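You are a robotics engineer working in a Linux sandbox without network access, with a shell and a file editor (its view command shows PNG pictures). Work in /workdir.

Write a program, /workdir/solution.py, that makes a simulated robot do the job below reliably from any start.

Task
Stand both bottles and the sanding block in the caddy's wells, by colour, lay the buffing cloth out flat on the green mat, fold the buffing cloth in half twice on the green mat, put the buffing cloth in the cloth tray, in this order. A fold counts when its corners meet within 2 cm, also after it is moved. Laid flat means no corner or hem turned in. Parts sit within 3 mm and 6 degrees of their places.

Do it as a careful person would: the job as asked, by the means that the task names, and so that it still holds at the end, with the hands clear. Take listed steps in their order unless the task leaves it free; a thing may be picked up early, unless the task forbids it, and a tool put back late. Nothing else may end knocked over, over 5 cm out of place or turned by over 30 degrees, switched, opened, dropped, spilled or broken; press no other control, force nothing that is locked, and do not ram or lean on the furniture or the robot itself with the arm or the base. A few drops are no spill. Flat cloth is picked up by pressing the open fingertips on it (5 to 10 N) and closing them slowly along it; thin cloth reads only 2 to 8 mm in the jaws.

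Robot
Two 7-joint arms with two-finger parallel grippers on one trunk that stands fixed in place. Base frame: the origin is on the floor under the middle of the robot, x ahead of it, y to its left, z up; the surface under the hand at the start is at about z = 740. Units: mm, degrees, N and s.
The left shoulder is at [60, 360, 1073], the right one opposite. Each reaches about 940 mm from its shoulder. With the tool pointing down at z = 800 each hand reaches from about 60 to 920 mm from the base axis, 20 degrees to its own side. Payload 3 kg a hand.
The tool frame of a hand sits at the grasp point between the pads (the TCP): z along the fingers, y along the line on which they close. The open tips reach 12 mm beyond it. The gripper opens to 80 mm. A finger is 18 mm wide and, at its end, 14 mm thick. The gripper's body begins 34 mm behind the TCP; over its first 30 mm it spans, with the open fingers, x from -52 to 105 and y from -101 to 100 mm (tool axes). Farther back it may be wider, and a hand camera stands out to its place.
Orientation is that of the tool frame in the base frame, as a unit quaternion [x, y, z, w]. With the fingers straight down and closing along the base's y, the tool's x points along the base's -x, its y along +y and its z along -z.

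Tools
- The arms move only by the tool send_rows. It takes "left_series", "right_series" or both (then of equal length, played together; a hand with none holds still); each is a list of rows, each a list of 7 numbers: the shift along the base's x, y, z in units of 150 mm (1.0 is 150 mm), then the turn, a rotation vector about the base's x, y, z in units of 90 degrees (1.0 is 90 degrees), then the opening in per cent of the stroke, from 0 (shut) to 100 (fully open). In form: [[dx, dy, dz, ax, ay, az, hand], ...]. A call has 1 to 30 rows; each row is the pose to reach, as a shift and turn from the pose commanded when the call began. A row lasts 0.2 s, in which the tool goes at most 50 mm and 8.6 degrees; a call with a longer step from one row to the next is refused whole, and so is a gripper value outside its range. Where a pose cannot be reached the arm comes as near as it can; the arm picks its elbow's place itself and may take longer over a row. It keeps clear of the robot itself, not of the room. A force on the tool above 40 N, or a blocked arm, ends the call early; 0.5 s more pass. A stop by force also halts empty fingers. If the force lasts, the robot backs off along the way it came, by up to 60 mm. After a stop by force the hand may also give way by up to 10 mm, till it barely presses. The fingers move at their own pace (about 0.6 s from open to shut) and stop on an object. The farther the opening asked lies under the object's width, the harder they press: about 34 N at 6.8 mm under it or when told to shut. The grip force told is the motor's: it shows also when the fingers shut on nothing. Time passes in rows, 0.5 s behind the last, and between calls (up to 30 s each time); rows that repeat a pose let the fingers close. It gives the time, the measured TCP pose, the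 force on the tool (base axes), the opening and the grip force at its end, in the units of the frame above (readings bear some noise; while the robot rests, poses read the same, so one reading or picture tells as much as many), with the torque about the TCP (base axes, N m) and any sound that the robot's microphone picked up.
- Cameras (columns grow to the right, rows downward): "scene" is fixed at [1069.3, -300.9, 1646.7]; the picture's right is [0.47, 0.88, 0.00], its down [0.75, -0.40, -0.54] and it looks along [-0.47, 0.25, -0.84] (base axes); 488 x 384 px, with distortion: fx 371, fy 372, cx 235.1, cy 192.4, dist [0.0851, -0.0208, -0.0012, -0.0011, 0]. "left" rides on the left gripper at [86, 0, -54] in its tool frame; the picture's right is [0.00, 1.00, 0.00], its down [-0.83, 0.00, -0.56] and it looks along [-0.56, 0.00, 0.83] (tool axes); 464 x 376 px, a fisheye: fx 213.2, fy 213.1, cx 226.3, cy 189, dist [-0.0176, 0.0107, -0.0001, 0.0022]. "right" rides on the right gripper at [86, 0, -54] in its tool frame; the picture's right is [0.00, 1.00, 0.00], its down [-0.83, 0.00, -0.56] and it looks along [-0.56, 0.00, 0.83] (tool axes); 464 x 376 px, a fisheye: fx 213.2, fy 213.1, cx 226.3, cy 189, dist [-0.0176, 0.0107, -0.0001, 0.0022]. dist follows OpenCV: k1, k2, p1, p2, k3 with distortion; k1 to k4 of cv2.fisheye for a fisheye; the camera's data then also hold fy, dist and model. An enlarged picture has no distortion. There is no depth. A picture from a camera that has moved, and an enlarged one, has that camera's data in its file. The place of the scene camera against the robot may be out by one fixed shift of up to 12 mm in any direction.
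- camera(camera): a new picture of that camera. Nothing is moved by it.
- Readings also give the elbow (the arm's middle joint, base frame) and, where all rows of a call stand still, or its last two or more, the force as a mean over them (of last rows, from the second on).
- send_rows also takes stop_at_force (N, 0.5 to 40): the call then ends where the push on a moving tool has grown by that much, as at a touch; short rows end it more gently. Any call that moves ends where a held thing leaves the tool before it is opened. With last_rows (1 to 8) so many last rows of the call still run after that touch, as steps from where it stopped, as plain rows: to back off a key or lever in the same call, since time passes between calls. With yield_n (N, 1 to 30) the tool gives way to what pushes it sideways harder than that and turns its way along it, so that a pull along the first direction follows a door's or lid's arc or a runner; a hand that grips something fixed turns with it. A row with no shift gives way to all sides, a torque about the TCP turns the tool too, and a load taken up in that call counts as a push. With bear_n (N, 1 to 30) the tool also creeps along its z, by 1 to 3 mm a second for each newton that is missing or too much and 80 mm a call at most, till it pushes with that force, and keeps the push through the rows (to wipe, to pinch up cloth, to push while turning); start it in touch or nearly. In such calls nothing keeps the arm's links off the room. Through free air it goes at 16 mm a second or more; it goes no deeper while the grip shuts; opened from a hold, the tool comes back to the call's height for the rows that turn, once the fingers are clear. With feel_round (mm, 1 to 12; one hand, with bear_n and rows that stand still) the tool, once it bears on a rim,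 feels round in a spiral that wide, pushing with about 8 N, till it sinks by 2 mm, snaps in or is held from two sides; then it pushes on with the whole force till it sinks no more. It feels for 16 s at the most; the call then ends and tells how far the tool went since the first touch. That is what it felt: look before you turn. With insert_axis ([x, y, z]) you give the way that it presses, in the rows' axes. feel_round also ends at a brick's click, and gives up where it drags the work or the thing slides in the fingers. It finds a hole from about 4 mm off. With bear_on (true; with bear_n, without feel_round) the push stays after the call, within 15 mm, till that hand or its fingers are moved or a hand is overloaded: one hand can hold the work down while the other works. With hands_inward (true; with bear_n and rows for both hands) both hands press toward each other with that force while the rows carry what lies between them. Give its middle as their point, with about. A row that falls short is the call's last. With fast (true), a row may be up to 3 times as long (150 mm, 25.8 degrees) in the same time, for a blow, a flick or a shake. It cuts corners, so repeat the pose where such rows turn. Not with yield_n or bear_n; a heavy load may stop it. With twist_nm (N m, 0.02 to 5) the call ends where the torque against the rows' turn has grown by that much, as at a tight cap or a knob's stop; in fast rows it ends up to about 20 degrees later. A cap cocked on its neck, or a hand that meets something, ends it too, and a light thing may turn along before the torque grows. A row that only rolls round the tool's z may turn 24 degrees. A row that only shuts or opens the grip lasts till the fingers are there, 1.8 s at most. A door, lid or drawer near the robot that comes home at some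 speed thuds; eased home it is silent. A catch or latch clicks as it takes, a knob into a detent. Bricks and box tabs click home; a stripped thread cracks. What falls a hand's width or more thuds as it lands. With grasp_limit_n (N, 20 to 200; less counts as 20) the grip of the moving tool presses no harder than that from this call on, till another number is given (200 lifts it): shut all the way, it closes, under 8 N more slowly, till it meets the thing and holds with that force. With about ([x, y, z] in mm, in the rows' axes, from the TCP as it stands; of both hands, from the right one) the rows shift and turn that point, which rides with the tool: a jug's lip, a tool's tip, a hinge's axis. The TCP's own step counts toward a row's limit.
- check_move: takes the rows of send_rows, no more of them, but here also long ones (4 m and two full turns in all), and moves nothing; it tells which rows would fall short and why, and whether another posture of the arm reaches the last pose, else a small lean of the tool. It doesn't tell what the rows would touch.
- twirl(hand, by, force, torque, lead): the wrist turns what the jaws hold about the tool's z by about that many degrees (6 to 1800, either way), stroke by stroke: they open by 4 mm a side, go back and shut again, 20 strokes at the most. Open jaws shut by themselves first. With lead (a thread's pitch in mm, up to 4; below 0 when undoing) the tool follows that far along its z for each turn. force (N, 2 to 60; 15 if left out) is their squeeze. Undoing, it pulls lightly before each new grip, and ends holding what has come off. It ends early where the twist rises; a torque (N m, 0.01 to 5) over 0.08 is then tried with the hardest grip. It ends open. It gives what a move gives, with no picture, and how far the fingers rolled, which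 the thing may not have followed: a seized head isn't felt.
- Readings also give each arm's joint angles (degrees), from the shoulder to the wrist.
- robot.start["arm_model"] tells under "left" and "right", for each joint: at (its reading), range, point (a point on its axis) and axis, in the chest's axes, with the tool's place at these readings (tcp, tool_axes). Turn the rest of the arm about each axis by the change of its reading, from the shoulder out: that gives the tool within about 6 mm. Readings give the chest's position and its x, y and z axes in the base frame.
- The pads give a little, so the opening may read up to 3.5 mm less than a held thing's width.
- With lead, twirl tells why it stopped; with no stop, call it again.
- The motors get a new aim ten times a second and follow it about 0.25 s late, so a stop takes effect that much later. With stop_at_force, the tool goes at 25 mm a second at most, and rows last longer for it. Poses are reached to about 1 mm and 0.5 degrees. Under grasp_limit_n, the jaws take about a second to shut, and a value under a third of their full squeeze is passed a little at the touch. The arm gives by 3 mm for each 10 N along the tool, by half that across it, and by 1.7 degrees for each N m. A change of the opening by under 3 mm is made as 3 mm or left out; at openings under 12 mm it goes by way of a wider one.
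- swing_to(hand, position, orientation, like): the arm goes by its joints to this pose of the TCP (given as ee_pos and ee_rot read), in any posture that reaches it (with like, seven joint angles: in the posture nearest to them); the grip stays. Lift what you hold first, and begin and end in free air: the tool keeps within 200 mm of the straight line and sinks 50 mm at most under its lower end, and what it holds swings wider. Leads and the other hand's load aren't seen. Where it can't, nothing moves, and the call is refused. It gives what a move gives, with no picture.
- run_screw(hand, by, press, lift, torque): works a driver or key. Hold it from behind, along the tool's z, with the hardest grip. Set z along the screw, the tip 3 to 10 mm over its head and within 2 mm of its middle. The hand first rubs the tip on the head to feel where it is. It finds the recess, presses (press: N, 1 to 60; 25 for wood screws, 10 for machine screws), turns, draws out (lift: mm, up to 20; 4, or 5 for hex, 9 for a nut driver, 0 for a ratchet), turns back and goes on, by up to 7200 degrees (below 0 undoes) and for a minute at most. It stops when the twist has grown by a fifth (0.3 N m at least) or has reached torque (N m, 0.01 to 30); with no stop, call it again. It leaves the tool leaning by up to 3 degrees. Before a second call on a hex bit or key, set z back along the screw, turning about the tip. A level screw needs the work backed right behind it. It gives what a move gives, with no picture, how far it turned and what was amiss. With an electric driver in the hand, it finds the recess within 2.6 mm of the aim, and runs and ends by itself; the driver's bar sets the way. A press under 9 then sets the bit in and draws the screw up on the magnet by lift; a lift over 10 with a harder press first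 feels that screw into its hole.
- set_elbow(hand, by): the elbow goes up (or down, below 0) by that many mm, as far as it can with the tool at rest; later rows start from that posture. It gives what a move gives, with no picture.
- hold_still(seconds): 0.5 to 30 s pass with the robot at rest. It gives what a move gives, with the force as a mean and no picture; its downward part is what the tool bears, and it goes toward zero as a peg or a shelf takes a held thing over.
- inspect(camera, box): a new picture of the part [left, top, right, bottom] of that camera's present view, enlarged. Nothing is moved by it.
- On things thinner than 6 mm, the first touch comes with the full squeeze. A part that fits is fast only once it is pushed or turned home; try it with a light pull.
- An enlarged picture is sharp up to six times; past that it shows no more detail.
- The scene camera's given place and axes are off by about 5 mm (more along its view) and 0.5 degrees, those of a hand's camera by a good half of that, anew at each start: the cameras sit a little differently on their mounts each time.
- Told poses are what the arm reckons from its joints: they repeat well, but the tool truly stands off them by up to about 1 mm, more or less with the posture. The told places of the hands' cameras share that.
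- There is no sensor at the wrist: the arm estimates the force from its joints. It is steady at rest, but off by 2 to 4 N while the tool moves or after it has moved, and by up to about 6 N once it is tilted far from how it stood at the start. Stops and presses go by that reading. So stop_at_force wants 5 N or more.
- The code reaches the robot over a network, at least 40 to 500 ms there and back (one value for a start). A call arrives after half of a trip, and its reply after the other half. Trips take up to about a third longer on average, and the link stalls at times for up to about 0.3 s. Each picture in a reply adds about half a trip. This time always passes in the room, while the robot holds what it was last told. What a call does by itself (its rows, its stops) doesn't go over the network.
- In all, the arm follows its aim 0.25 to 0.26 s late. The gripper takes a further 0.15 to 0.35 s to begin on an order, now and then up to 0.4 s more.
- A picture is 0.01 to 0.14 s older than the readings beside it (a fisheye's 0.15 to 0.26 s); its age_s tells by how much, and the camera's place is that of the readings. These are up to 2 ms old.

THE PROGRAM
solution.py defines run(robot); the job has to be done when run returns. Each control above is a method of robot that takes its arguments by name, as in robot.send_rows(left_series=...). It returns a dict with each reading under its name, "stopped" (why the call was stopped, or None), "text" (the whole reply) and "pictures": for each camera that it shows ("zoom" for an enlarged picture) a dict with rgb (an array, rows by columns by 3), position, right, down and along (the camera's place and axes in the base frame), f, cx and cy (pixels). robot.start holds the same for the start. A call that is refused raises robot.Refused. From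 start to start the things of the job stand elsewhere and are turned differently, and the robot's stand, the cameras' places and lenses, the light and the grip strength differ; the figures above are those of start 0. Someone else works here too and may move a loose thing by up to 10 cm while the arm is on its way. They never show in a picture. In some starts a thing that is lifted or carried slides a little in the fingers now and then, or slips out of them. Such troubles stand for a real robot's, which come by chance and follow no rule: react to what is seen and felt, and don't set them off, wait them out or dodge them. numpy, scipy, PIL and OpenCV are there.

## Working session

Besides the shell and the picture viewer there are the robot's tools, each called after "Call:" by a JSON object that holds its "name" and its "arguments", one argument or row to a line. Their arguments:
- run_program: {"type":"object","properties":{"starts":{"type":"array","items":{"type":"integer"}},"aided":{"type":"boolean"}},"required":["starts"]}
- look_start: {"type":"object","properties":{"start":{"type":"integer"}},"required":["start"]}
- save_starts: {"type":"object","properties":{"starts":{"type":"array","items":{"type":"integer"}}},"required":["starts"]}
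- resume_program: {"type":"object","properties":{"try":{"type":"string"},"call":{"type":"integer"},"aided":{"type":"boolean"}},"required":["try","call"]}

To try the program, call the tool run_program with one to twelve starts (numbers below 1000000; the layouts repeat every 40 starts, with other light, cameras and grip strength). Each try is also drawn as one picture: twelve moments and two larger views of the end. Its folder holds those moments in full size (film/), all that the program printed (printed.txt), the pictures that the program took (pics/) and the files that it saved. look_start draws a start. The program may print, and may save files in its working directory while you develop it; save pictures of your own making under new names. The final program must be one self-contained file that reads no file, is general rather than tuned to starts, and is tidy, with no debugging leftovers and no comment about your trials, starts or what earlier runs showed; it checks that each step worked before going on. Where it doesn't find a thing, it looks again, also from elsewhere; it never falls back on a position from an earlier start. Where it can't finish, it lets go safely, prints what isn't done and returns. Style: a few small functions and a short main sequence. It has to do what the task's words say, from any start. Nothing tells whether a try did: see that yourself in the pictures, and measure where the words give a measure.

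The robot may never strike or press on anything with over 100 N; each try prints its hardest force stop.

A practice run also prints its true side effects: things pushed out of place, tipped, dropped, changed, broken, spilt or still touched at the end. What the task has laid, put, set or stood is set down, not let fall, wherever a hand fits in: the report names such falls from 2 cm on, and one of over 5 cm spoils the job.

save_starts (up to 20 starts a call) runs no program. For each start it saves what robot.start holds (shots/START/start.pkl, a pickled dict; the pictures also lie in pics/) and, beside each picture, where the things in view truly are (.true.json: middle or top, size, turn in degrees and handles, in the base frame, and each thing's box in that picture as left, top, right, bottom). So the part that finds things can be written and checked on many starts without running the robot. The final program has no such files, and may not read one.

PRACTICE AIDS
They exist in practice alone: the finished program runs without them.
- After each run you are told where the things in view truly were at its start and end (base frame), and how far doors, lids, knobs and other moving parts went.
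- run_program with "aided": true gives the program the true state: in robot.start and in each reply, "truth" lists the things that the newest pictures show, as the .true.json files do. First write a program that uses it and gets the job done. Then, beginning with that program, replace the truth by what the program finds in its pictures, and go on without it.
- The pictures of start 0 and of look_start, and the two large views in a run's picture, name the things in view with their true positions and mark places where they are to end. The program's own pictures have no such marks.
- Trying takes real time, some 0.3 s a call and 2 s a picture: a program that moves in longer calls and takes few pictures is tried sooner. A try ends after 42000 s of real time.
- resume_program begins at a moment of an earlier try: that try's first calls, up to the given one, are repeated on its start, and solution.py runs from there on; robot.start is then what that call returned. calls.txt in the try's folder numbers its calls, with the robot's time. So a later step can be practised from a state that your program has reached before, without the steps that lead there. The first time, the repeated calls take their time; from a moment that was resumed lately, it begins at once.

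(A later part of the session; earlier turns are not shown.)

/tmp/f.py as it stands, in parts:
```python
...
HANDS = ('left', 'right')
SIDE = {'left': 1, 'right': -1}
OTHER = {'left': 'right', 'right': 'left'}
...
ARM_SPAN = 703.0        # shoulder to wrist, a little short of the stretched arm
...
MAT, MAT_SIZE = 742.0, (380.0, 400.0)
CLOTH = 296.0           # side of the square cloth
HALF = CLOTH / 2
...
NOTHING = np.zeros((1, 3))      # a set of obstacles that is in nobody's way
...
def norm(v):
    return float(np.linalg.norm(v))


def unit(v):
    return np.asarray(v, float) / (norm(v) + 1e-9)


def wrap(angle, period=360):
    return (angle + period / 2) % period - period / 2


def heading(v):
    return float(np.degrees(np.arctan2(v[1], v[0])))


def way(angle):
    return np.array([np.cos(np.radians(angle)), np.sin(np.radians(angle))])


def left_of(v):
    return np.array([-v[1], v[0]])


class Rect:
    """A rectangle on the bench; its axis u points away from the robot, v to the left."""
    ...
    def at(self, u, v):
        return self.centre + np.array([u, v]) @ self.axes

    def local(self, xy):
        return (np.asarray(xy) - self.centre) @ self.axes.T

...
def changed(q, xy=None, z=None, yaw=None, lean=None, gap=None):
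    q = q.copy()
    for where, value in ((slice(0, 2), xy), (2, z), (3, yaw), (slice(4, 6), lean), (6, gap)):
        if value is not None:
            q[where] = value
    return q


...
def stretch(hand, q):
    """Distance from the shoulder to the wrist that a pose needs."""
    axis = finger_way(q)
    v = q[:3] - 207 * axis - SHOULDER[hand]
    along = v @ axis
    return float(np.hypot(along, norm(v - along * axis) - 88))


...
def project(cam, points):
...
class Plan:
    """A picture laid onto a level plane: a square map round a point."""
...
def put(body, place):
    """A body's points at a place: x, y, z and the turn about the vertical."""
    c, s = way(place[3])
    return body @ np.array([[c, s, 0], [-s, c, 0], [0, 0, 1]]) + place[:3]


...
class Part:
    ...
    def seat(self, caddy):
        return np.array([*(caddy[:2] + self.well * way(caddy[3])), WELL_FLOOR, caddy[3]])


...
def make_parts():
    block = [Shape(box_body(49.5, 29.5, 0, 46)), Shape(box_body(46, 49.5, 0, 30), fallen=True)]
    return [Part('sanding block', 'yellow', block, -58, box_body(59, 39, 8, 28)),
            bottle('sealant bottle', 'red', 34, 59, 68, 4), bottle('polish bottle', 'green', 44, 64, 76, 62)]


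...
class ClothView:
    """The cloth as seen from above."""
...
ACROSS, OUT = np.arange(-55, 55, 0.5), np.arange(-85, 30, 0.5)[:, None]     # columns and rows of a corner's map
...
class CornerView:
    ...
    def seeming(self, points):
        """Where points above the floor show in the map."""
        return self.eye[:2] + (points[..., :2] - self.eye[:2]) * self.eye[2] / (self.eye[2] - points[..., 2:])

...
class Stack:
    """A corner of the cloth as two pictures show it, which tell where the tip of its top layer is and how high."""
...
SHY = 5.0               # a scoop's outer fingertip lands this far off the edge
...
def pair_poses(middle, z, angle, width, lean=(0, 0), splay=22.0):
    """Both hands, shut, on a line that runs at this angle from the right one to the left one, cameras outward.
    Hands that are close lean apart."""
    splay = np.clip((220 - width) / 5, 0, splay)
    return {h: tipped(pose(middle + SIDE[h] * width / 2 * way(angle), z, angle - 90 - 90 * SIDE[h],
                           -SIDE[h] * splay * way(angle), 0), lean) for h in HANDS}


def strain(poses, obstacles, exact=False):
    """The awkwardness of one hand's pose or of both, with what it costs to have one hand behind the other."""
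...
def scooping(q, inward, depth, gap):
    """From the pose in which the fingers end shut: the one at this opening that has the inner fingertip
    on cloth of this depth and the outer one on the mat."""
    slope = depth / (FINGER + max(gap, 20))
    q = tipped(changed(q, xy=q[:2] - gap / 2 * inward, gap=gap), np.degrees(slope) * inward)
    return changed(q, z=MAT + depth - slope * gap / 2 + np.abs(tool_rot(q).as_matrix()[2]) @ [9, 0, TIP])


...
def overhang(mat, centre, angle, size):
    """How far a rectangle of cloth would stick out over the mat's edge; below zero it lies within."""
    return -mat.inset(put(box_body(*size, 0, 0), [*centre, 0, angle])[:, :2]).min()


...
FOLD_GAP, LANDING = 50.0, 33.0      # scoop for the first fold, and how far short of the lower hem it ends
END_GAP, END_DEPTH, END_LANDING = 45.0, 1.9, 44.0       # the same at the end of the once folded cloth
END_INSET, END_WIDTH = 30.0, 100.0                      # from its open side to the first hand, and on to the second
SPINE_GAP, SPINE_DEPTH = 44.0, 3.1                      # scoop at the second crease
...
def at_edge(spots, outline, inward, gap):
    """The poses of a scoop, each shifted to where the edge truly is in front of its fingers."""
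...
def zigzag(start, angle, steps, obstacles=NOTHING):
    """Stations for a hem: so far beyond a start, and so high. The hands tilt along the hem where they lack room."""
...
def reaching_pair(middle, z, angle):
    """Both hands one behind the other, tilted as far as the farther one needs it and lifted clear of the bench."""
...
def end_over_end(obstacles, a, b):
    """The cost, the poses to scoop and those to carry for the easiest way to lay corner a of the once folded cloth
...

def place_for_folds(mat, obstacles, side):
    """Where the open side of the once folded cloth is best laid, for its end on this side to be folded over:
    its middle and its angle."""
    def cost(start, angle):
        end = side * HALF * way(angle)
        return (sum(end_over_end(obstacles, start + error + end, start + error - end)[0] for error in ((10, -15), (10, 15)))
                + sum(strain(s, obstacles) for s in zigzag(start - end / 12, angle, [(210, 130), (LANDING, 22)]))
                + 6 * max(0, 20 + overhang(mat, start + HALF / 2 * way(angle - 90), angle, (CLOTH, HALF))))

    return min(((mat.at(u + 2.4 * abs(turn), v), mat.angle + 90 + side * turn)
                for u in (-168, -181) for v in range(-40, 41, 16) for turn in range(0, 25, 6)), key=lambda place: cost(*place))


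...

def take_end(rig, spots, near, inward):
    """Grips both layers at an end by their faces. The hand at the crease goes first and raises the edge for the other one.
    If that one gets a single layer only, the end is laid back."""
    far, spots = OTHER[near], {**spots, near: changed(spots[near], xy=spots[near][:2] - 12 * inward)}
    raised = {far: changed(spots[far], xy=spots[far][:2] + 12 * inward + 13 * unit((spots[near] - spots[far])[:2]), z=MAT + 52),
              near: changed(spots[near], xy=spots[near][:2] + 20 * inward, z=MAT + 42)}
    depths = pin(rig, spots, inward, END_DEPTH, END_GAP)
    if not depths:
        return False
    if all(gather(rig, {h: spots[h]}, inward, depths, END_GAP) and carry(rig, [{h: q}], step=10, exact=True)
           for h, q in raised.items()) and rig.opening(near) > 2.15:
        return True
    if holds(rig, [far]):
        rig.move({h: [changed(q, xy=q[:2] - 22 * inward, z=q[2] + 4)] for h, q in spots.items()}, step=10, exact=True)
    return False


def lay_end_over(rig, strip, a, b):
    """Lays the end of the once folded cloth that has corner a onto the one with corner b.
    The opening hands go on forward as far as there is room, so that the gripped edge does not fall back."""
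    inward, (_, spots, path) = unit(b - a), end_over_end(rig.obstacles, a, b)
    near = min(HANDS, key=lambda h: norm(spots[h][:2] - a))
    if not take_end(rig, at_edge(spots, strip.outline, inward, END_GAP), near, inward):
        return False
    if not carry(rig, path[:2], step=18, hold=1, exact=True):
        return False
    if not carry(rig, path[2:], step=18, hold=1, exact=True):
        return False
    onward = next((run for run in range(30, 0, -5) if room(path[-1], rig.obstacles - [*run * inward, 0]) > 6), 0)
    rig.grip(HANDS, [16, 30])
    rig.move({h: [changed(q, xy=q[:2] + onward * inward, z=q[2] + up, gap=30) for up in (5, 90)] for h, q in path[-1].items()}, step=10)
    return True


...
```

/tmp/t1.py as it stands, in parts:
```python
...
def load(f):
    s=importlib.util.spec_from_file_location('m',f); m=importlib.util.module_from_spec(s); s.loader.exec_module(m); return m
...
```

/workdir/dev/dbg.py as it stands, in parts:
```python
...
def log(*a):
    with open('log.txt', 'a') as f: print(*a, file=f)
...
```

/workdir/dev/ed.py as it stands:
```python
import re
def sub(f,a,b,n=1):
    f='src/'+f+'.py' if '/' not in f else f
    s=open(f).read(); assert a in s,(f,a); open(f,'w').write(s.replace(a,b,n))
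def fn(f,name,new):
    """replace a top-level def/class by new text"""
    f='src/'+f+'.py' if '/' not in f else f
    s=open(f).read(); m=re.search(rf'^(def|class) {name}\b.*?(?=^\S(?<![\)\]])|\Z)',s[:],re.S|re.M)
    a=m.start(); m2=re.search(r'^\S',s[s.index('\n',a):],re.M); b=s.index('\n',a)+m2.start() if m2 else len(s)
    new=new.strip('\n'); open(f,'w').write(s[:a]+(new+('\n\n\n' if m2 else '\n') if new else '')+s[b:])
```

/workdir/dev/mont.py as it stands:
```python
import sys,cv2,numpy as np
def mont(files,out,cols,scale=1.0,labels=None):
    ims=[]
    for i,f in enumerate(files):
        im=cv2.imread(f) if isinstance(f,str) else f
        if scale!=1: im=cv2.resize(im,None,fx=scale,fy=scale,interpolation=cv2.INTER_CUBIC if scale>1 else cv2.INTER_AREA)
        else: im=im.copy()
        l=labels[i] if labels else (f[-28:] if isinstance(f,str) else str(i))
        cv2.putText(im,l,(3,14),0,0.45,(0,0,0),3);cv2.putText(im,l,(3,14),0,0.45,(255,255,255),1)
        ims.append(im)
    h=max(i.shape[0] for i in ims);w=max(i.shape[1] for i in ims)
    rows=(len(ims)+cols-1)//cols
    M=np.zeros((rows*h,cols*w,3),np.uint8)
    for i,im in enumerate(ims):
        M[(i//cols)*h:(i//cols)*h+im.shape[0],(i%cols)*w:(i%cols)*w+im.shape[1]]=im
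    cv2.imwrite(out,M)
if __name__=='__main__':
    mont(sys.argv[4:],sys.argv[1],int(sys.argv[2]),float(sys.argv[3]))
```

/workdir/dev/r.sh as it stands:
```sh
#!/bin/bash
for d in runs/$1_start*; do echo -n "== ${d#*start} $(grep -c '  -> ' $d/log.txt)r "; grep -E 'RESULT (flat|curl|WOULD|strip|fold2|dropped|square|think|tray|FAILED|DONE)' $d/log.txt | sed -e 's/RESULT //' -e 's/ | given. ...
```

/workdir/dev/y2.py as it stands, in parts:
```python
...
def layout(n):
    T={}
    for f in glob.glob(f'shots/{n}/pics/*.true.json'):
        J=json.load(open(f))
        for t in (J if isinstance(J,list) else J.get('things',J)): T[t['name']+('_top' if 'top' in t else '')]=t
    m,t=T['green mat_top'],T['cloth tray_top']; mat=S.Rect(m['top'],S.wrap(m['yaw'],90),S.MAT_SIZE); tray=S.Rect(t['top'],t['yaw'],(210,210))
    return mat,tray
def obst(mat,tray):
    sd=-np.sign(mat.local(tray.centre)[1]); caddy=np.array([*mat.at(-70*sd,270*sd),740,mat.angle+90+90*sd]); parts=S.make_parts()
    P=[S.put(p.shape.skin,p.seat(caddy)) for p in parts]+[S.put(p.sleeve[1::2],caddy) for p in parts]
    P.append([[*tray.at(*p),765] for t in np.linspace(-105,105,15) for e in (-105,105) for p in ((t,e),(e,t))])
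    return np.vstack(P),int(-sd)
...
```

```bash
cd /workdir && cat > dev/z4.py <<'E'
import sys,pickle;sys.path.insert(0,'/tmp');sys.path.insert(0,'dev')
import f as S,numpy as np,glob
from y2 import layout,obst
cam,t,c,m=pickle.load(open('runs/197_start176/d27_s.pkl','rb')); mat=S.Rect(*m); O,side=obst(*layout(16))
v=S.ClothView(S.Plan(cam,c,220,S.MAT+2),mat); C=np.array(t['own_corners'])[:,:2]; a,b=C[0],C[1]
for da in ((0,0),(-6,0),(6,0),(0,-6)):
    cost,spots,path=S.end_over_end(O,a+da,b); inward=S.unit(b-a)
    sp=S.at_edge(spots,v.outline,inward,S.END_GAP)
    print(cost,a,b,mat.local(a),mat.local(b))
    for h in sp:
        q=sp[h]; q2=S.changed(q,xy=q[:2]-12*inward)
        print(h,spots[h].round(),q.round(),[round(S.stretch(h,S.scooping(k,inward,S.END_DEPTH,S.END_GAP))) for k in (spots[h],q,q2)])
E
python3 dev/z4.py; grep -B12 -A1 "call 299" runs/197_start176/log.txt | grep -v quad | cut -c1-200 | tail -5;  grep "corners" runs/197_start176/log.txt; grep -h -B2 -A2 "out of reach" runs/195_start{121,132}/log.txt | cut -c1-160; sed -n '296,304p' runs/197_start176/calls.txt
```

```text
468.22252780496905 [605. -80.] [525. 199.] [-166.68392942 -159.05006739] [-194.10830685  129.89439703]
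left [ 719.   -6.  759. -164.   -9.   -2.    0.] [ 722.  -18.  759. -164.   -9.   -2.    0.] [717, 726, 734]
right [623. -33. 759.  16.  28.   8.   0.] [625. -39. 759.  16.  28.   8.   0.] [501, 500, 497]
417.6204915865646 [605. -80.] [525. 199.] [-166.68392942 -159.05006739] [-194.10830685  129.89439703]
left [ 714.   -8.  759. -165.   -9.   -2.    0.] [ 718.  -19.  759. -165.   -9.   -2.    0.] [715, 723, 732]
right [618. -34. 759.  15.  28.   7.   0.] [620. -40. 759.  15.  28.   7.   0.] [497, 496, 493]
520.470596370596 [605. -80.] [525. 199.] [-166.68392942 -159.05006739] [-194.10830685  129.89439703]
left [ 723.   -3.  759. -163.   -9.   -3.    0.] [ 727.  -17.  759. -163.   -9.   -3.    0.] [719, 729, 737]
right [628. -33. 759.  17.  28.   9.   0.] [629. -38. 759.  17.  28.   9.   0.] [505, 504, 502]
543.6058092302306 [605. -80.] [525. 199.] [-166.68392942 -159.05006739] [-194.10830685  129.89439703]
left [ 719.  -12.  759. -164.   -9.   -2.    0.] [ 721.  -18.  759. -164.   -9.   -2.    0.] [721, 725, 734]
right [623. -39. 759.  16.  28.   8.   0.] [623. -39. 759.  16.  28.   8.   0.] [499, 499, 496]
RESULT stripA 12,10,5 @ 293
d27_s t 692.9 call 296 [79.6, 80.0] [[605, -80, 746], [525, 199, 743], [527, 204, 746], [592, -71, 751]] 0.51
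RESULT shape [151. 301.] 8 6 call 296
  call 299 left hand out of reach, approached as far as the arm can: row 5 (row 5: the arm is stretched; short by 9.0 mm and 0.0 degrees)
d28_s t 715.2 call 304 [78.4, 80.0] [[605, -80, 746], [525, 199, 743], [527, 204, 746], [592, -71, 751]] 0.51
  corners [528. 202.] [600. -80.] [  4. -21.]
  corners [528. 200.] [602. -81.] [ 2. -8.]
  corners [538. 238.] [574. -36.] [-5. 19.]
  corners [541. 238.] [578. -41.] [ 5. -8.]
  quad [[566, -58], [836, 26], [879, 154], [555, 59]] [123. 310.] 31.3 22.1
  -> slant 301w84 [562.  35.] 74 136 [-43. -31.] 38 128 25
  call 97 left hand out of reach, approached as far as the arm can: row 3 (row 3: the arm would meet the other arm; short by 6.0 mm and 0.0 degrees)
settle left [109.9, 48.4, -137.5, 130.1, 30.7, 89.7, -39.1] -> [-9.6, -31.8, 0.4, 132.2, 0.2, 79.5, -9.3] 5.3 None
settle left [17.9, 41.5, 20.3, 50.6, -12.3, 101.8, 5.2] -> [28.2, 39.9, 0.7, 51.4, -0.3, 100.8, 0.3] 1.3 None
--
  depth old 38.0
  shut [2.1, 2.7] call 207
  call 208 left hand out of reach, approached as far as the arm can: row 10 (row 10: the arm would meet the other arm; short by 11.0 mm and 1.0 degrees)
  call 210 right hand out of reach, approached as far as the arm can: row 2 (row 2: the arm would meet the other arm; short by 5.0 mm and 0.0 degrees)
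settle right [20.8, -35.0, -22.8, 131.7, -13.1, 81.3, 3.6] -> [-9.6, -31.8, 0.5, 132.2, 0.3, 79.5, -9.4] 2.7 None
settle left [-6.2, 56.5, 78.4, 59.5, -52.6, 105.3, 21.6] -> [17.8, 34.9, 21.4, 62.4, -11.1, 92.9, 5.4] 2.8 None
296 693.0 s inspect
297 696.0 s send_rows
298 701.8 s send_rows
299 703.5 s send_rows
300 704.5 s send_rows
301 706.5 s send_rows
302 712.0 s send_rows
303 715.2 s send_rows
304 715.3 s inspect
```

```bash
cd /workdir && python3 - <<'E'
import sys; sys.path.insert(0,'dev')
from ed import *
f='g_fold'
sub(f,"END_INSET, END_WIDTH = 30.0, 100.0                      # from its open side to the first hand, and on to the second",
      "END_WIDTH = 100.0                                       # between the hands at that end")
fn(f,'end_over_end','''def end_over_end(obstacles, a, b, outline=NOTHING[:0, :2]):
    """The cost, the poses to scoop and those to carry for the easiest way to lay corner a of the once folded cloth
    onto corner b. Its open side runs between them and faces the robot."""
    options, inward = [], unit(b - a)
    across = -left_of(inward) * np.sign(inward[1])
    for inset, (tilt, splay), near in itertools.product((30, 20), ((0, 22), (7, 22), (10, 19)), HANDS):
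        cost = 6 * (30 - inset) + tilt + 10 * (22 - splay)
        start, angle = a + (inset + END_WIDTH / 2) * across, 90 + wrap(heading(-SIDE[near] * across) - 90)
        spots = pair_poses(start + (END_GAP - SHY) * inward, MAT + 17, angle, END_WIDTH, tilt * across, splay)
        spots = at_edge(spots, outline, inward, END_GAP)
        spots[near][:2] -= 12 * inward
        path = [reaching_pair(start + run * inward - across, MAT + z, angle)
                for run, z in ((105, 88), (HALF, 108), (200, 96), (norm(b - a) - END_LANDING, 48))]
        cost += strain({h: scooping(q, inward, END_DEPTH, END_GAP) for h, q in spots.items()}, obstacles, True)
        options.append((cost + strain(path[-1], obstacles, True), spots, path))
    return min(options, key=first)
''')
fn(f,'place_for_folds','''def fold_cost(mat, obstacles, side, start, angle):
    """How hard both folds are if the open side of the once folded cloth has this middle and this angle,
    and its end on this side is folded over."""
    end = side * HALF * way(angle)
    return (sum(end_over_end(obstacles, start + error + end, start + error - end)[0] for error in ((4, -10), (4, 10)))
            + sum(strain(s, obstacles) for s in zigzag(start - end / 12, angle, [(210, 130), (LANDING, 22)], obstacles))
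            + 6 * max(0, 20 + overhang(mat, start + HALF / 2 * way(angle - 90), angle, (CLOTH, HALF))))


def place_for_folds(mat, obstacles, side):
    return min(((mat.at(u + 2.4 * turn, v), mat.angle + 90 + side * turn)
                for u in (-168, -181) for v in range(-40, 41, 16) for turn in range(0, 25, 6)),
               key=lambda place: fold_cost(mat, obstacles, side, *place))
''')
sub(f,"far, spots = OTHER[near], {**spots, near: changed(spots[near], xy=spots[near][:2] - 12 * inward)}","far = OTHER[near]")
sub(f,"end_over_end(rig.obstacles, a, b)\n","end_over_end(rig.obstacles, a, b, strip.outline)\n")
sub(f,"take_end(rig, at_edge(spots, strip.outline, inward, END_GAP), near, inward)","take_end(rig, spots, near, inward)")
E
python3 dev/final.py /tmp/f.py >/dev/null; cat > dev/z5.py <<'E'
import sys,pickle,re,time;sys.path.insert(0,'/tmp');sys.path.insert(0,'dev')
import f as S,numpy as np,glob
from y2 import layout
from multiprocessing import Pool
nums=lambda s:np.array([float(x) for x in re.findall(r'-?\d+\.?\d*',s)])
def job(d):
    L=open(d+'/log.txt').read().split('\n'); n=int(d.split('start')[1])%40
    cl=[l for l in L if l.startswith('close [')]; co=[l for l in L if l.startswith('  corners')][::2]
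    if not cl or not co: return ''
    mat,tray=layout(n); caddy=nums(cl[-1])[:4]; parts=S.make_parts(); side=int(np.sign(mat.local(tray.centre)[1]))
    O=np.vstack([S.put(p.shape.skin,p.seat(caddy)) for p in parts]+[S.put(p.sleeve[1::2],caddy) for p in parts]+[[[*tray.at(*p),765] for t in np.linspace(-105,105,15) for e in (-105,105) for p in ((t,e),(e,t))]])
    t=time.time(); st,an=S.place_for_folds(mat,O,side); t=time.time()-t; out=f'{d[5:]} L{n} t{t:.0f} new{mat.local(st).round()} {side*(an-90-mat.angle):.0f} c{S.fold_cost(mat,O,side,st,an):.0f}'
    for l in co:
        v=nums(l); a,b,e=v[:2],v[2:4],v[4:6]; old=mat.local((a+b)/2-e); h=side*(S.heading(a-b)-90-mat.angle)
        turn=min(range(0,25,6),key=lambda k:abs(k-h)/3+min(abs(old[0]-u-2.4*k) for u in(-168,-181)))
        out+=f' | old{old.round()} {turn} err{e} {h-turn:.0f}deg c{S.fold_cost(mat,O,side,st+e,an+side*(h-turn)):.0f}'
    return out
for o in Pool(2).map(job,sorted(glob.glob('runs/19[57]_*'))):
    if o: print(o)
E
OMP_NUM_THREADS=1 python3 dev/z5.py
```

```text
195_start121 L1 t5 new[-181.   24.] -0 c394 | old[-154.   -7.] 6 err[-8. -8.] -1deg c418
195_start123 L3 t4 new[-139.    8.] 12 c274 | old[-153.    8.] 6 err[ -7. -13.] 4deg c333
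195_start124 L4 t7 new[-138.   -8.] 18 c365 | old[-167.  -22.] 6 err[ -3. -13.] -2deg c414
195_start125 L5 t6 new[-110.  -24.] 24 c352 | old[-125.  -23.] 18 err[ 19. -15.] 3deg c415
195_start126 L6 t12 new[-181.   40.] -0 c655 | old[-182.    7.] 0 err[-9.  1.] 0deg c563
195_start128 L8 t11 new[-181.   24.] -0 c398 | old[-182.    9.] 0 err[-5. -8.] -0deg c388
195_start129 L9 t8 new[-168.   24.] -0 c258 | old[-182.    9.] 0 err[-1. -4.] -0deg c248
195_start131 L11 t9 new[-110.  -24.] 24 c226 | old[-111.  -24.] 24 err[25. 23.] -1deg c878
195_start132 L12 t5 new[-125.    8.] 18 c405 | old[-125.    7.] 18 err[ 1. -9.] -2deg c451
195_start135 L15 t8 new[-152.    8.] 12 c444 | old[-166.   23.] 6 err[ 16. -10.] 3deg c456
195_start136 L16 t10 new[-181.   24.] -0 c462 | old[-180.   25.] 0 err[ 9. -8.] -2deg c617
195_start90 L10 t4 new[-125.  -24.] 18 c146 | old[-126.  -23.] 18 err[-17.   1.] -1deg c229
197_start160 L0 t3 new[-125.   -8.] 18 c198 | old[-154.    7.] 6 err[-20.  -2.] 1deg c335
197_start162 L2 t4 new[-125.   -8.] 18 c145 | old[-140.   -9.] 12 err[-14.   1.] -1deg c212
197_start166 L6 t9 new[-181.   40.] -0 c623 | old[-181.   22.] 0 err[  2. -11.] -1deg c791
197_start167 L7 t7 new[-125.   -8.] 18 c281 | old[-138.    8.] 18 err[13. -4.] -3deg c399
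197_start173 L13 t3 new[-125.  -24.] 18 c194 | old[-139.   -9.] 12 err[-9.  2.] 0deg c233
197_start174 L14 t8 new[-123.  -40.] 24 c440 | old[-123.  -39.] 24 err[ 13. -12.] 3deg c397
197_start176 L16 t9 new[-181.   24.] -0 c470 | old[-180.   10.] 0 err[  4. -21.] -3deg c691 | old[-179.    9.] 0 err[-5. 19.] 4deg c747
197_start177 L17 t7 new[-125.    8.] 18 c150 | old[-126.    7.] 18 err[8. 3.] 1deg c159
197_start178 L18 t4 new[-154.    8.] 6 c192 | old[-153.    9.] 6 err[-6.  5.] -5deg c225
197_start179 L19 t3 new[-125.   -8.] 18 c176 | old[-139.   -7.] 12 err[ 6. -6.] 1deg c176 | old[-139.   -7.] 18 err[  9. -33.] 1deg c209
```

```bash
cd /workdir && python3 - <<'E'
import sys; sys.path.insert(0,'dev')
from ed import *
f='g_fold'
fn(f,'end_over_end','''def end_over_end(obstacles, a, b, outline=NOTHING[:0, :2]):
    """The cost, the poses to scoop and those to carry for the easiest way to lay corner a of the once folded cloth
    onto corner b. Its open side runs between them and faces the robot."""
    def opened(spots):
        return {h: scooping(q, inward, END_DEPTH, END_GAP) for h, q in spots.items()}

    options, inward = [], unit(b - a)
    across = -left_of(inward) * np.sign(inward[1])
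    for inset, (tilt, splay), near in itertools.product((30, 20), ((0, 22), (7, 22), (10, 19)), HANDS):
        start, angle = a + (inset + END_WIDTH / 2) * across, 90 + wrap(heading(-SIDE[near] * across) - 90)
        spots = pair_poses(start + (END_GAP - SHY) * inward, MAT + 17, angle, END_WIDTH, tilt * across, splay)
        path = [reaching_pair(start + run * inward - across, MAT + z, angle)
                for run, z in ((105, 88), (HALF, 108), (200, 96), (norm(b - a) - END_LANDING, 48))]
        cost = strain(opened(spots), obstacles, True) + strain(path[-1], obstacles, True)
        spots = at_edge(spots, outline, inward, END_GAP)
        spots[near][:2] -= 12 * inward
        cost += 20 * max(0, *(stretch(h, q) - ARM_SPAN - 10 for h, q in opened(spots).items()))
        options.append((cost + tilt + 10 * (22 - splay) + 10 * (30 - inset), spots, path))
    return min(options, key=first)
''')
fn(f,'fold_cost','')
fn(f,'place_for_folds','''def place_for_folds(mat, obstacles, side):
    """Where the open side of the once folded cloth is best laid, for its end on this side to be folded over:
    its middle and its angle."""
    def cost(start, angle):
        end = side * HALF * way(angle)
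        return (sum(end_over_end(obstacles, start + error + end, start + error - end)[0] for error in ((10, -15), (10, 15)))
                + sum(strain(s, obstacles) for s in zigzag(start - end / 12, angle, [(210, 130), (LANDING, 22)]))
                + 6 * max(0, 20 + overhang(mat, start + HALF / 2 * way(angle - 90), angle, (CLOTH, HALF))))

    return min(((mat.at(u + 2.4 * turn, v), mat.angle + 90 + side * turn)
                for u in (-168, -181) for v in range(-40, 41, 16) for turn in range(0, 25, 6)), key=lambda place: cost(*place))
''')
s=open('dev/z5.py').read()
s=s.replace("def job(d):","def fc(mat,O,side,st,an):\n    e=side*S.HALF*S.way(an); c,sp,_=S.end_over_end(O,st+e,st-e)\n    return f'{c:.0f}/s{max(S.stretch(h,S.scooping(q,S.unit(-e),1.9,45)) for h,q in sp.items()):.0f}/i{mat.inset([st+e,st-e]).min():.0f}'\ndef job(d):").replace("S.fold_cost(mat,O,side,st,an):.0f","fc(mat,O,side,st,an)").replace("S.fold_cost(mat,O,side,st+e,an+side*(h-turn)):.0f","fc(mat,O,side,st+e,an+side*(h-turn))")
open('dev/z5.py','w').write(s)
E
python3 dev/final.py /tmp/f.py >/dev/null; OMP_NUM_THREADS=1 python3 dev/z5.py
```

```text
195_start121 L1 t5 new[-139.   -8.] 12 c197/s610/i20 | old[-154.   -7.] 6 err[-8. -8.] -1deg c176/s603/i14
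195_start123 L3 t4 new[-154.    8.] 6 c119/s579/i21 | old[-153.    8.] 6 err[ -7. -13.] 4deg c115/s563/i4
195_start124 L4 t6 new[-167.  -24.] 6 c126/s592/i8 | old[-167.  -22.] 6 err[ -3. -13.] -2deg c124/s604/i11
195_start125 L5 t6 new[-125.  -24.] 18 c155/s607/i19 | old[-125.  -23.] 18 err[ 19. -15.] 3deg c193/s616/i25
195_start126 L6 t9 new[-181.   24.] -0 c137/s710/i9 | old[-182.    7.] 0 err[-9.  1.] 0deg c118/s704/i-0
195_start128 L8 t9 new[-181.    8.] -0 c171/s702/i9 | old[-182.    9.] 0 err[-5. -8.] -0deg c162/s701/i1
195_start129 L9 t7 new[-181.    8.] -0 c108/s701/i9 | old[-182.    9.] 0 err[-1. -4.] -0deg c106/s702/i6
195_start131 L11 t8 new[-110.  -24.] 24 c86/s678/i19 | old[-111.  -24.] 24 err[25. 23.] -1deg c156/s701/i46
195_start132 L12 t5 new[-125.    8.] 18 c172/s604/i19 | old[-125.    7.] 18 err[ 1. -9.] -2deg c179/s610/i25
195_start135 L15 t8 new[-139.    8.] 12 c192/s612/i20 | old[-166.   23.] 6 err[ 16. -10.] 3deg c211/s617/i27
195_start136 L16 t10 new[-181.   24.] -0 c207/s695/i9 | old[-180.   25.] 0 err[ 9. -8.] -2deg c278/s707/i11
195_start90 L10 t5 new[-125.  -24.] 18 c62/s605/i19 | old[-126.  -23.] 18 err[-17.   1.] -1deg c62/s598/i4
197_start160 L0 t3 new[-154.    8.] 6 c91/s549/i21 | old[-154.    7.] 6 err[-20.  -2.] 1deg c92/s529/i-1
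197_start162 L2 t4 new[-139.   -8.] 12 c70/s590/i20 | old[-140.   -9.] 12 err[-14.   1.] -1deg c70/s586/i9
197_start166 L6 t10 new[-181.   24.] -0 c135/s710/i9 | old[-181.   22.] 0 err[  2. -11.] -1deg c316/s714/i12
197_start167 L7 t7 new[-139.    8.] 12 c115/s619/i20 | old[-138.    8.] 18 err[13. -4.] -3deg c165/s631/i39
197_start173 L13 t4 new[-139.   -8.] 12 c84/s576/i20 | old[-139.   -9.] 12 err[-9.  2.] 0deg c78/s572/i10
197_start174 L14 t9 new[-123.  -40.] 24 c124/s703/i6 | old[-123.  -39.] 24 err[ 13. -12.] 3deg c128/s694/i14
197_start176 L16 t10 new[-181.   24.] -0 c208/s695/i9 | old[-180.   10.] 0 err[  4. -21.] -3deg c277/s701/i0 | old[-179.    9.] 0 err[-5. 19.] 4deg c309/s691/i-1
197_start177 L17 t8 new[-125.    8.] 18 c61/s649/i19 | old[-126.    7.] 18 err[8. 3.] 1deg c67/s648/i24
197_start178 L18 t4 new[-154.    8.] 6 c89/s564/i21 | old[-153.    9.] 6 err[-6.  5.] -5deg c94/s574/i27
197_start179 L19 t3 new[-125.   -8.] 18 c83/s541/i19 | old[-139.   -7.] 12 err[ 6. -6.] 1deg c84/s538/i24 | old[-139.   -7.] 18 err[  9. -33.] 1deg c96/s546/i19
```

```bash
cd /workdir && dev/r.sh 197 | cut -c1-1500; cat src/d2_stack.py
```

```text
== 160 5r F1.0;B 5,-14,1;A 4,-4,-2 eb8;B 7,-5,5;A 10,4,-5 eb8;D 1.3 3.4;B 5,-7,7;A 4,8,-2 eb14;B 7,-0,6;A 16,13,-4 eb12;f 3.1 3.6 30;SQ 5,-2,1 -2,8,3 -5,3,6 =12/12~21 n91 et16 es16 eh11;WOULD sweep;SQ 5,-2,0 -1,8,1 -5,9,4 =14/15~13 eh11;T 3,-2,1 1,4,2 -16,7,7 =20/21~20 n92 eh7;T 13,-7,0 14,-2,1 -3,2,6 =18/19~16 eh8;WOULD ratchet 18 22;T 10,-3,0 9,3,1 -3,3,6 =14/16~14 eh8;DONE (14, 16);
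== 162 5r F1.0;B -5,-4,5;A 12,-5,0 n73;B 2,-1,5;A 18,7,2 n75;f 2.6 3.1 30;SQ -1,1,1 7,9,4 -19,15,6 =26/26~25 n91 es7 eh7;WOULD ratchet 0 15;SQ -2,1,1 9,7,5 -6,10,4 =15/15~17 eh8;T -1,-1,3 -0,1,6 -15,4,5 =16/16~19 eb7;T 1,-3,3 4,-4,8 -10,-2,6 =14/14~15;T 3,-3,2 9,-4,7 -6,-1,5 =15/15~15;WOULD ratchet 11 14;T 3,-3,2 5,-1,6 -6,-1,6 =11/11~14 eh8;DONE (11, 11);
== 166 94r F0.97;B 9,-13,1;A 8,-4,2;B 5,-4,0;A 13,6,0;D 1.8 2.9;B 2,-13,2;A 4,4,-1 et10 eb8;B 3,-1,1;B 3,-1,1;A 4,4,-1 et10;A 6,6,0;FAILED the second fold was not made;FAILED the cloth does not lie flat;FAILED the cloth does not lie flat;
== 167 6r F0.95;B -4,7,0 n73;A 9,13,-1;B 5,2,2 n82;A 13,12,-1;f 2.7 2.7 30;SQ 1,-3,1 -1,-0,6 -11,-4,6 =13/14~18;SQ 2,-2,1 0,1,4 -2,0,6 =5/7~10;T 4,-2,1 -6,-5,4 -16,-5,5 =20/20~22;T 6,-2,1 6,-2,4 2,-1,6 =6/7~9;DONE (6, 7);
== 168 0r 
== 172 0r 
== 173 4r F0.98;B 2,-8,2;A 15,-3,2 n80;B 6,-4,2;A 11,6,3;f 2.5 3.4 30;SQ 5,-6,0 9,-5,2 2,-7,5 =11/11~13;T 2,-4,1 2,-5,3 -26,5,6 =30/30~28;WOULD ratchet 0 28;T 3,-5,1 7,-6,2 -3,0,4 =12/12~12;DONE (12, 12);
== 174 3r F1.0;B 5,-5,6;A 11,9,0;B 4,-1,5;f 3.0 3.0 30;SQ 3,-3,6 -4,2,8 -8,-3,9 =11/12~13;T 2,-4,6 -11,-6,8 -21,-8,7 =23/23~24 n93;WOULD ratchet 0 20;T 3,-5,5 -2,-5,8 -5,-5,10 =8/12~12;DONE (8, 12);
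== 176 16r F0.97;B -0,-20,3;A 5,-14,2;B 4,-3,3;A 12,10,5;B 4,-3,3;A 12,10,5;B 4,-3,3;A 12,10,5;FAILED the second fold was not made;F0.98;B -1,1,1;A 16,-8,-4 eb8;B -2,1,1;A 15,8,-6 eb7;f 2.3 2.3 15;SQ -2,1,1 -15,8,15 -23,12,10 =26/28~25 n88 es12 eh13;SQ 8,-5,0 5,-2,11 -3,-0,8 =12/15~14 es9;T 5,-6,0 -3,-4,12 -11,3,8 =18/20~19 n93 es8;T 7,-8,-1 6,-7,11 -2,-0,7 =12/14~14;WOULD ratchet 19 22;T 6,-5,0 3,-5,13 -7,4,8 =16/17~16 es8 eh8;T 8,-6,-1 7,-7,12 -3,3,7 =15/17~16 n91 es7;WOULD ratchet 17 22;T 11,-8,-2 10,-9,12 -1,1,6 =15/18~16 n91 es9;WOULD ratchet 25 30;T 8,-6,-1 12,-11,11 1,1,6 =16/20~13 es12;DONE (16, 20);
== 177 3r F0.98;B 2,0,2 eb9;A 9,3,2;B -1,2,1 eb8;A 14,8,1;f 3.1 2.9 30;SQ -0,1,2 -11,-2,7 -23,-6,10 =24/26~26 n90 eh10;SQ 2,2,2 1,3,6 -1,3,9 =4/9~9;T -0,-2,1 -8,-9,4 -21,-5,4 =21/22~23;WOULD ratchet 0 18;T -0,-2,2 -4,-7,5 -9,-2,7 =9/11~12;DONE (9, 11);
== 178 20r F0.95;B 2,-10,-2;A 2,-2,6;B 6,-5,1;A 13,8,1;f 2.8 10.1 30;SQ 4,-6,3 2,-8,18 -18,-4,19 =22/27~28 n83 es8 eh8;WOULD sweep;SQ 4,-6,4 5,-4,6 -12,4,11 =19/20~19 n91;SQ 10,-9,3 13,-8,5 -3,0,12 =18/19~17 n92;WOULD ratchet 18 22;SQ 6,-5,6 7,-2,8 -2,1,13 =10/13~14 n92;T 4,-6,4 5,-11,9 -13,-3,12 =19/20~20 n88 es7;T 9,-6,4 13,-8,9 -3,2,13 =19/20~15 n92;WOULD ratchet 11 14;T 9,-5,5 13,-7,10 -3,2,14 =19/20~16 n91;DONE (19, 20);
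== 179 15r F0.98;B 2,-8,1;A 5,-19,-5 n83 et10 eb8;B 8,-3,0;A 13,8,3 n81 et17;A 14,15,0 n84 et21;f 3.1 2.2 30;SQ 8,-3,0 -24,24,2 -26,4,10 =42/42~33 n89 es19 eh18;SQ 24,-10,0 1,23,0 6,-4,8 =40/40~27 es21;WOULD ratchet 27 30;SQ 24,-10,0 3,22,0 9,-6,9 =39/39~34;WOULD ratchet 19 14;SQ 30,-23,0 8,14,0 11,-13,9 =43/43~35 n93 es9 eh12;FAILED the corners of the folded cloth do not meet;F0.99;B -13,-20,-2 et14;A 2,13,1;B -10,-4,1 et14;A 8,12,-3;A 7,9,-1;f 3.1 2.6 30;SQ -10,-3,1 -8,15,9 -15,-3,12 =19/20~23 n79;WOULD sweep2;SQ -10,-2,1 -5,15,6 -8,9,8 =18/19~18 eh9;SQ -4,-10,1 1,7,7 -2,-1,9 =17/18~14 eh10;T -16,-12,-1 -19,6,6 -21,-0,7 =21/22~23 n92 eh14;T -12,-11,1 -2,10,4 -4,2,7 =23/23~15 eh12;T -12,-12,0 -2,7,4 -3,-2,6 =22/22~15 eh12;DONE (22, 22);


# ---------------------------------------------------------------- seeing the layers at a corner

ACROSS, OUT = np.arange(-55, 55, 0.5), np.arange(-85, 30, 0.5)[:, None]     # columns and rows of a corner's map
RANDOM = np.random.default_rng(0)


def follow_hems(gain):
    """For each cell, the score of the best path that slopes down to it from the first column, and its last step."""
    steps = np.arange(-2, 7)[:, None]
    cost = np.where(steps < 1, 0.28, 0.02) * (steps - 1) ** 2
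    scores, taken = [np.zeros(len(gain))], []
    for column in gain.T:
        options = np.pad(scores[-1], 6)[np.arange(len(gain)) + 6 - steps] - 0.03 * cost
        scores.append(0.03 * column + 0.97 * options.max(0))
        taken.append(steps[options.argmax(0), 0])
    return np.array(scores[1:]).T, np.array(taken).T


def trace_corner(hems, weight):
    """The innermost two hems that meet in a corner: how well they do so, and how far out they lie in each column."""
    passed = ndimage.shift(np.cumsum(np.clip(2 * hems - 0.6, 0, 1), axis=0), (5, 0), order=0)
    gain = weight * hems * (0.6 + 0.4 * np.exp(-passed / 1.5))
    left, right = follow_hems(gain), [m[:, ::-1] for m in follow_hems(gain[:, ::-1])]
    score = np.sqrt(left[0].clip(0) * right[0].clip(0))
    cell = np.unravel_index(score.argmax(), score.shape)
    rows = np.full(gain.shape[1], cell[0])
    for (_, taken), onward, end in ((left, -1, 0), (right, 1, len(rows) - 1)):
        for k in range(cell[1], end, onward):
            rows[k + onward] = np.clip(rows[k] - taken[rows[k], k], 0, len(gain) - 1)
    return score[cell], ndimage.gaussian_filter1d(OUT[rows, 0], 2)


class CornerView:
    """A slanting picture of a corner, laid onto the floor: the hem of the top layer, which is a step from lit cloth
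    down into shade, the rim of all layers, and the hems between. In a steeper picture the top hem lies farther out."""

    def __init__(self, cam, origin, axes, flatter=None):
        self.eye = (cam['position'] - origin) @ axes.T
        places = origin + ACROSS[:, None] * axes[0] + OUT[..., None] * axes[1]
        uv = project(cam, places.reshape(-1, 3)).astype(np.float32).reshape(len(OUT), -1, 2)
        red, green, blue = cv2.split(cv2.remap(cam['rgb'].astype(np.float32), uv, None, cv2.INTER_LINEAR,
                                               borderMode=cv2.BORDER_REPLICATE))
        light = np.log(0.6 * red + 0.4 * green + 12)
        light -= cv2.GaussianBlur(light, (0, 0), 4) / 2
        down, aside = (ndimage.gaussian_filter(light, 0.8, order) for order in ((1, 0), (0, 1)))
        steps = np.hypot(1.4 * down, aside) * (down < 0.3 * np.abs(aside))
        steps *= ndimage.maximum_filter1d((red > 1.22 * green) & (red > 1.5 * blue), 7, axis=0)
        gain, weight = (40 * (OUT > flatter.hem - 3), np.interp(OUT - flatter.hem, (4, 28), (1, 0))) if flatter else (25, 1)
        self.neat, self.hem = trace_corner(np.clip(gain * steps - 0.3, 0, 1), weight)
        bare = (cv2.GaussianBlur(red - np.maximum(green, blue), (0, 0), 0.8) < 0) & (OUT > self.hem - 3)
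        self.rim = np.where(bare.any(0), OUT[bare.argmax(0), 0], 1000)
        self.between = (steps == ndimage.maximum_filter1d(steps, 5, axis=0)) & (steps > 0.03) & (OUT > self.hem + 3) & (OUT < self.rim - 1)

    def seeming(self, points):
        """Where points above the floor show in the map."""
        return self.eye[:2] + (points[..., :2] - self.eye[:2]) * self.eye[2] / (self.eye[2] - points[..., 2:])

    def misfit(self, lower):
        """How badly each guess at the corners below the top layer explains the rim and the hems within it."""
        k, tips = np.flatnonzero(np.abs(ACROSS - np.clip(lower[..., 0].mean(), -40, 40)) < 28)[::4], self.seeming(lower)
        edges = np.maximum(np.maximum.accumulate(tips[..., 1:] - np.abs(ACROSS[k] - tips[..., :1]), axis=1), self.hem[k])
        rows, columns = np.nonzero(self.between[:, k])
        misses = np.c_[edges[:, -1] + 0.8 - self.rim[k], np.abs(edges[..., columns] - OUT[rows, 0]).min(1).clip(0, 6)]
        return np.log1p(misses ** 2 / 4).sum(1) / len(k)


def look_at_corner(rig, corner, inward, slant):
    """An enlarged picture of a corner of the folded cloth from outside it, at a slant that shows its layers."""
    hand, xy = nearer_hand(corner), corner + 30 * inward
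    q = view_pose([*xy, MAT], 320, yaw_for(hand, xy, heading(inward)), slant=slant)
    make_way(rig, hand)
    rig.move({hand: [changed(rig.aim[hand], z=max(rig.aim[hand][2], 930)), changed(q, z=max(q[2], 930)), q]}, hold=1)
    return picture(rig, hand, put(box_body(120, 120, 0, 20), [*xy, MAT, heading(inward) + 45]))


class Stack:
    """A corner of the cloth as two pictures show it, which tell where the tip of its top layer is and how high."""

    def __init__(self, rig, corner, inward, floor):
        self.origin, self.axes = np.array([*corner, floor]), np.array([[*left_of(inward), 0], [*-inward, 0], [0, 0, 1]])
        cams = [look_at_corner(rig, corner, inward, slant) for slant in (30, 48)]
        flat = CornerView(cams[1], self.origin, self.axes)
        steep = CornerView(cams[0], self.origin, self.axes, flat)
        hem = np.c_[ACROSS, steep.hem, 0 * ACROSS]
        rays = hem + (steep.eye - hem) * np.arange(2, 35, 0.5)[:, None, None] / steep.eye[2]
        seen = flat.seeming(rays)
        hem = rays[np.abs(seen[..., 1] - np.interp(seen[..., 0], ACROSS, flat.hem)).argmin(0), range(len(hem))] - [0, 0, 2]
        self.tip = hem[ndimage.gaussian_filter1d(hem @ [0, 1, 0.2], 5).argmax()]
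        self.views, self.neat, self.top = (flat, steep), flat.neat, self.origin + self.tip @ self.axes
        self.dbg = cams  # DBG

    def sift(self, guesses, shear):
        """Takes many guesses at the corners of all layers, the top one first. Moves that one to where it is seen,
        and the others by these shares along with it; keeps the guesses that fit the pictures."""
        local = (guesses - self.origin) @ self.axes.T
        local += RANDOM.normal(shear, shear * (1 - shear) / 2, (*local.shape[:2], 1)) * (self.tip - local[:, :1])
        local[:, 1:, 2] = -np.sort(-RANDOM.uniform(0, self.tip[2] + 3, local[:, 1:, 2].shape))
        local[:, -1, 2] = 1 + RANDOM.exponential(1, len(local))
        weights = np.exp(-5 * sum(view.misfit(local[:, 1:]) for view in self.views))
        return self.origin + RANDOM.choice(local, len(local), p=weights / weights.sum()) @ self.axes


def scattered(guesses, *spreads):
    """Guesses at corners, each moved at random by about its spread; with one spread, they move together."""
    shape = (8000, len(spreads), 1)
    return guesses + RANDOM.normal(size=(*shape[:2], 3)) * np.c_[list(spreads)] * RANDOM.choice([0.8, 0.8, 0.8, 1.8], shape)


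def apart(guesses):
    """The widest distance between two corners in each guess."""
    return np.linalg.norm(guesses[:, :, None] - guesses[:, None], axis=3).max((1, 2))
```

```bash
cd /workdir && ls runs/197_start179/c*_strip.pkl | tr '\n' ' '; grep -l "CornerView" dev/*.py | tr '\n' ' '; cat > dev/z6.py <<'E'
import sys,pickle,glob;sys.path.insert(0,'/tmp');sys.path.insert(0,'dev')
import f as S,numpy as np,cv2
from mont import mont
def stack(d):
    it=iter(d['cams']); S.look_at_corner=lambda *a:next(it)
    return S.Stack(None,d['c'],d['inward'],d['floor'])
def tiles(f):
    d=pickle.load(open(f,'rb')); st=stack(d); out=[]
    for cam,v in zip(d['cams'][::-1],st.views):
        P=st.origin+S.ACROSS[:,None]*st.axes[0]+S.OUT[...,None]*st.axes[1]
        uv=S.project(cam,P.reshape(-1,3)).astype(np.float32).reshape(len(S.OUT),-1,2)
        im=cv2.resize(cv2.remap(cam['rgb'],uv,None,1)[:,:,::-1],None,fx=2,fy=2); raw=im.copy()
        px=lambda p:(int((p[0]+55)*4),int((p[1]+85)*4))
        for a,h in zip(S.ACROSS[::4],v.hem[::4]): cv2.circle(im,px((a,h)),1,(255,255,255),-1)
        for i,c in zip(d['ids'],((255,0,0),(0,0,0),(255,0,255),(0,255,255))): cv2.circle(im,px(v.seeming((d['C'][i]-st.origin)@st.axes.T)),4,c,1)
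        out+=[raw[80:],im[80:]]
    return out
if __name__=='__main__':
    T=[np.hstack(tiles(f)) for f in sys.argv[1:]]; cv2.imwrite('dev/m1.png',np.vstack(T))
E
rm -f dev/m1.png; python3 dev/z6.py $(ls runs/197_start179/c*_strip.pkl | sed -n '4p;5p;6p;8p')
```

```text
runs/197_start179/c021_strip.pkl runs/197_start179/c022_strip.pkl runs/197_start179/c023_strip.pkl runs/197_start179/c024_strip.pkl runs/197_start179/c025_strip.pkl runs/197_start179/c065_strip.pkl runs/197_start179/c066_strip.pkl runs/197_start179/c067_strip.pkl runs/197_start179/c068_strip.pkl runs/197_start179/c069_strip.pkl 
```

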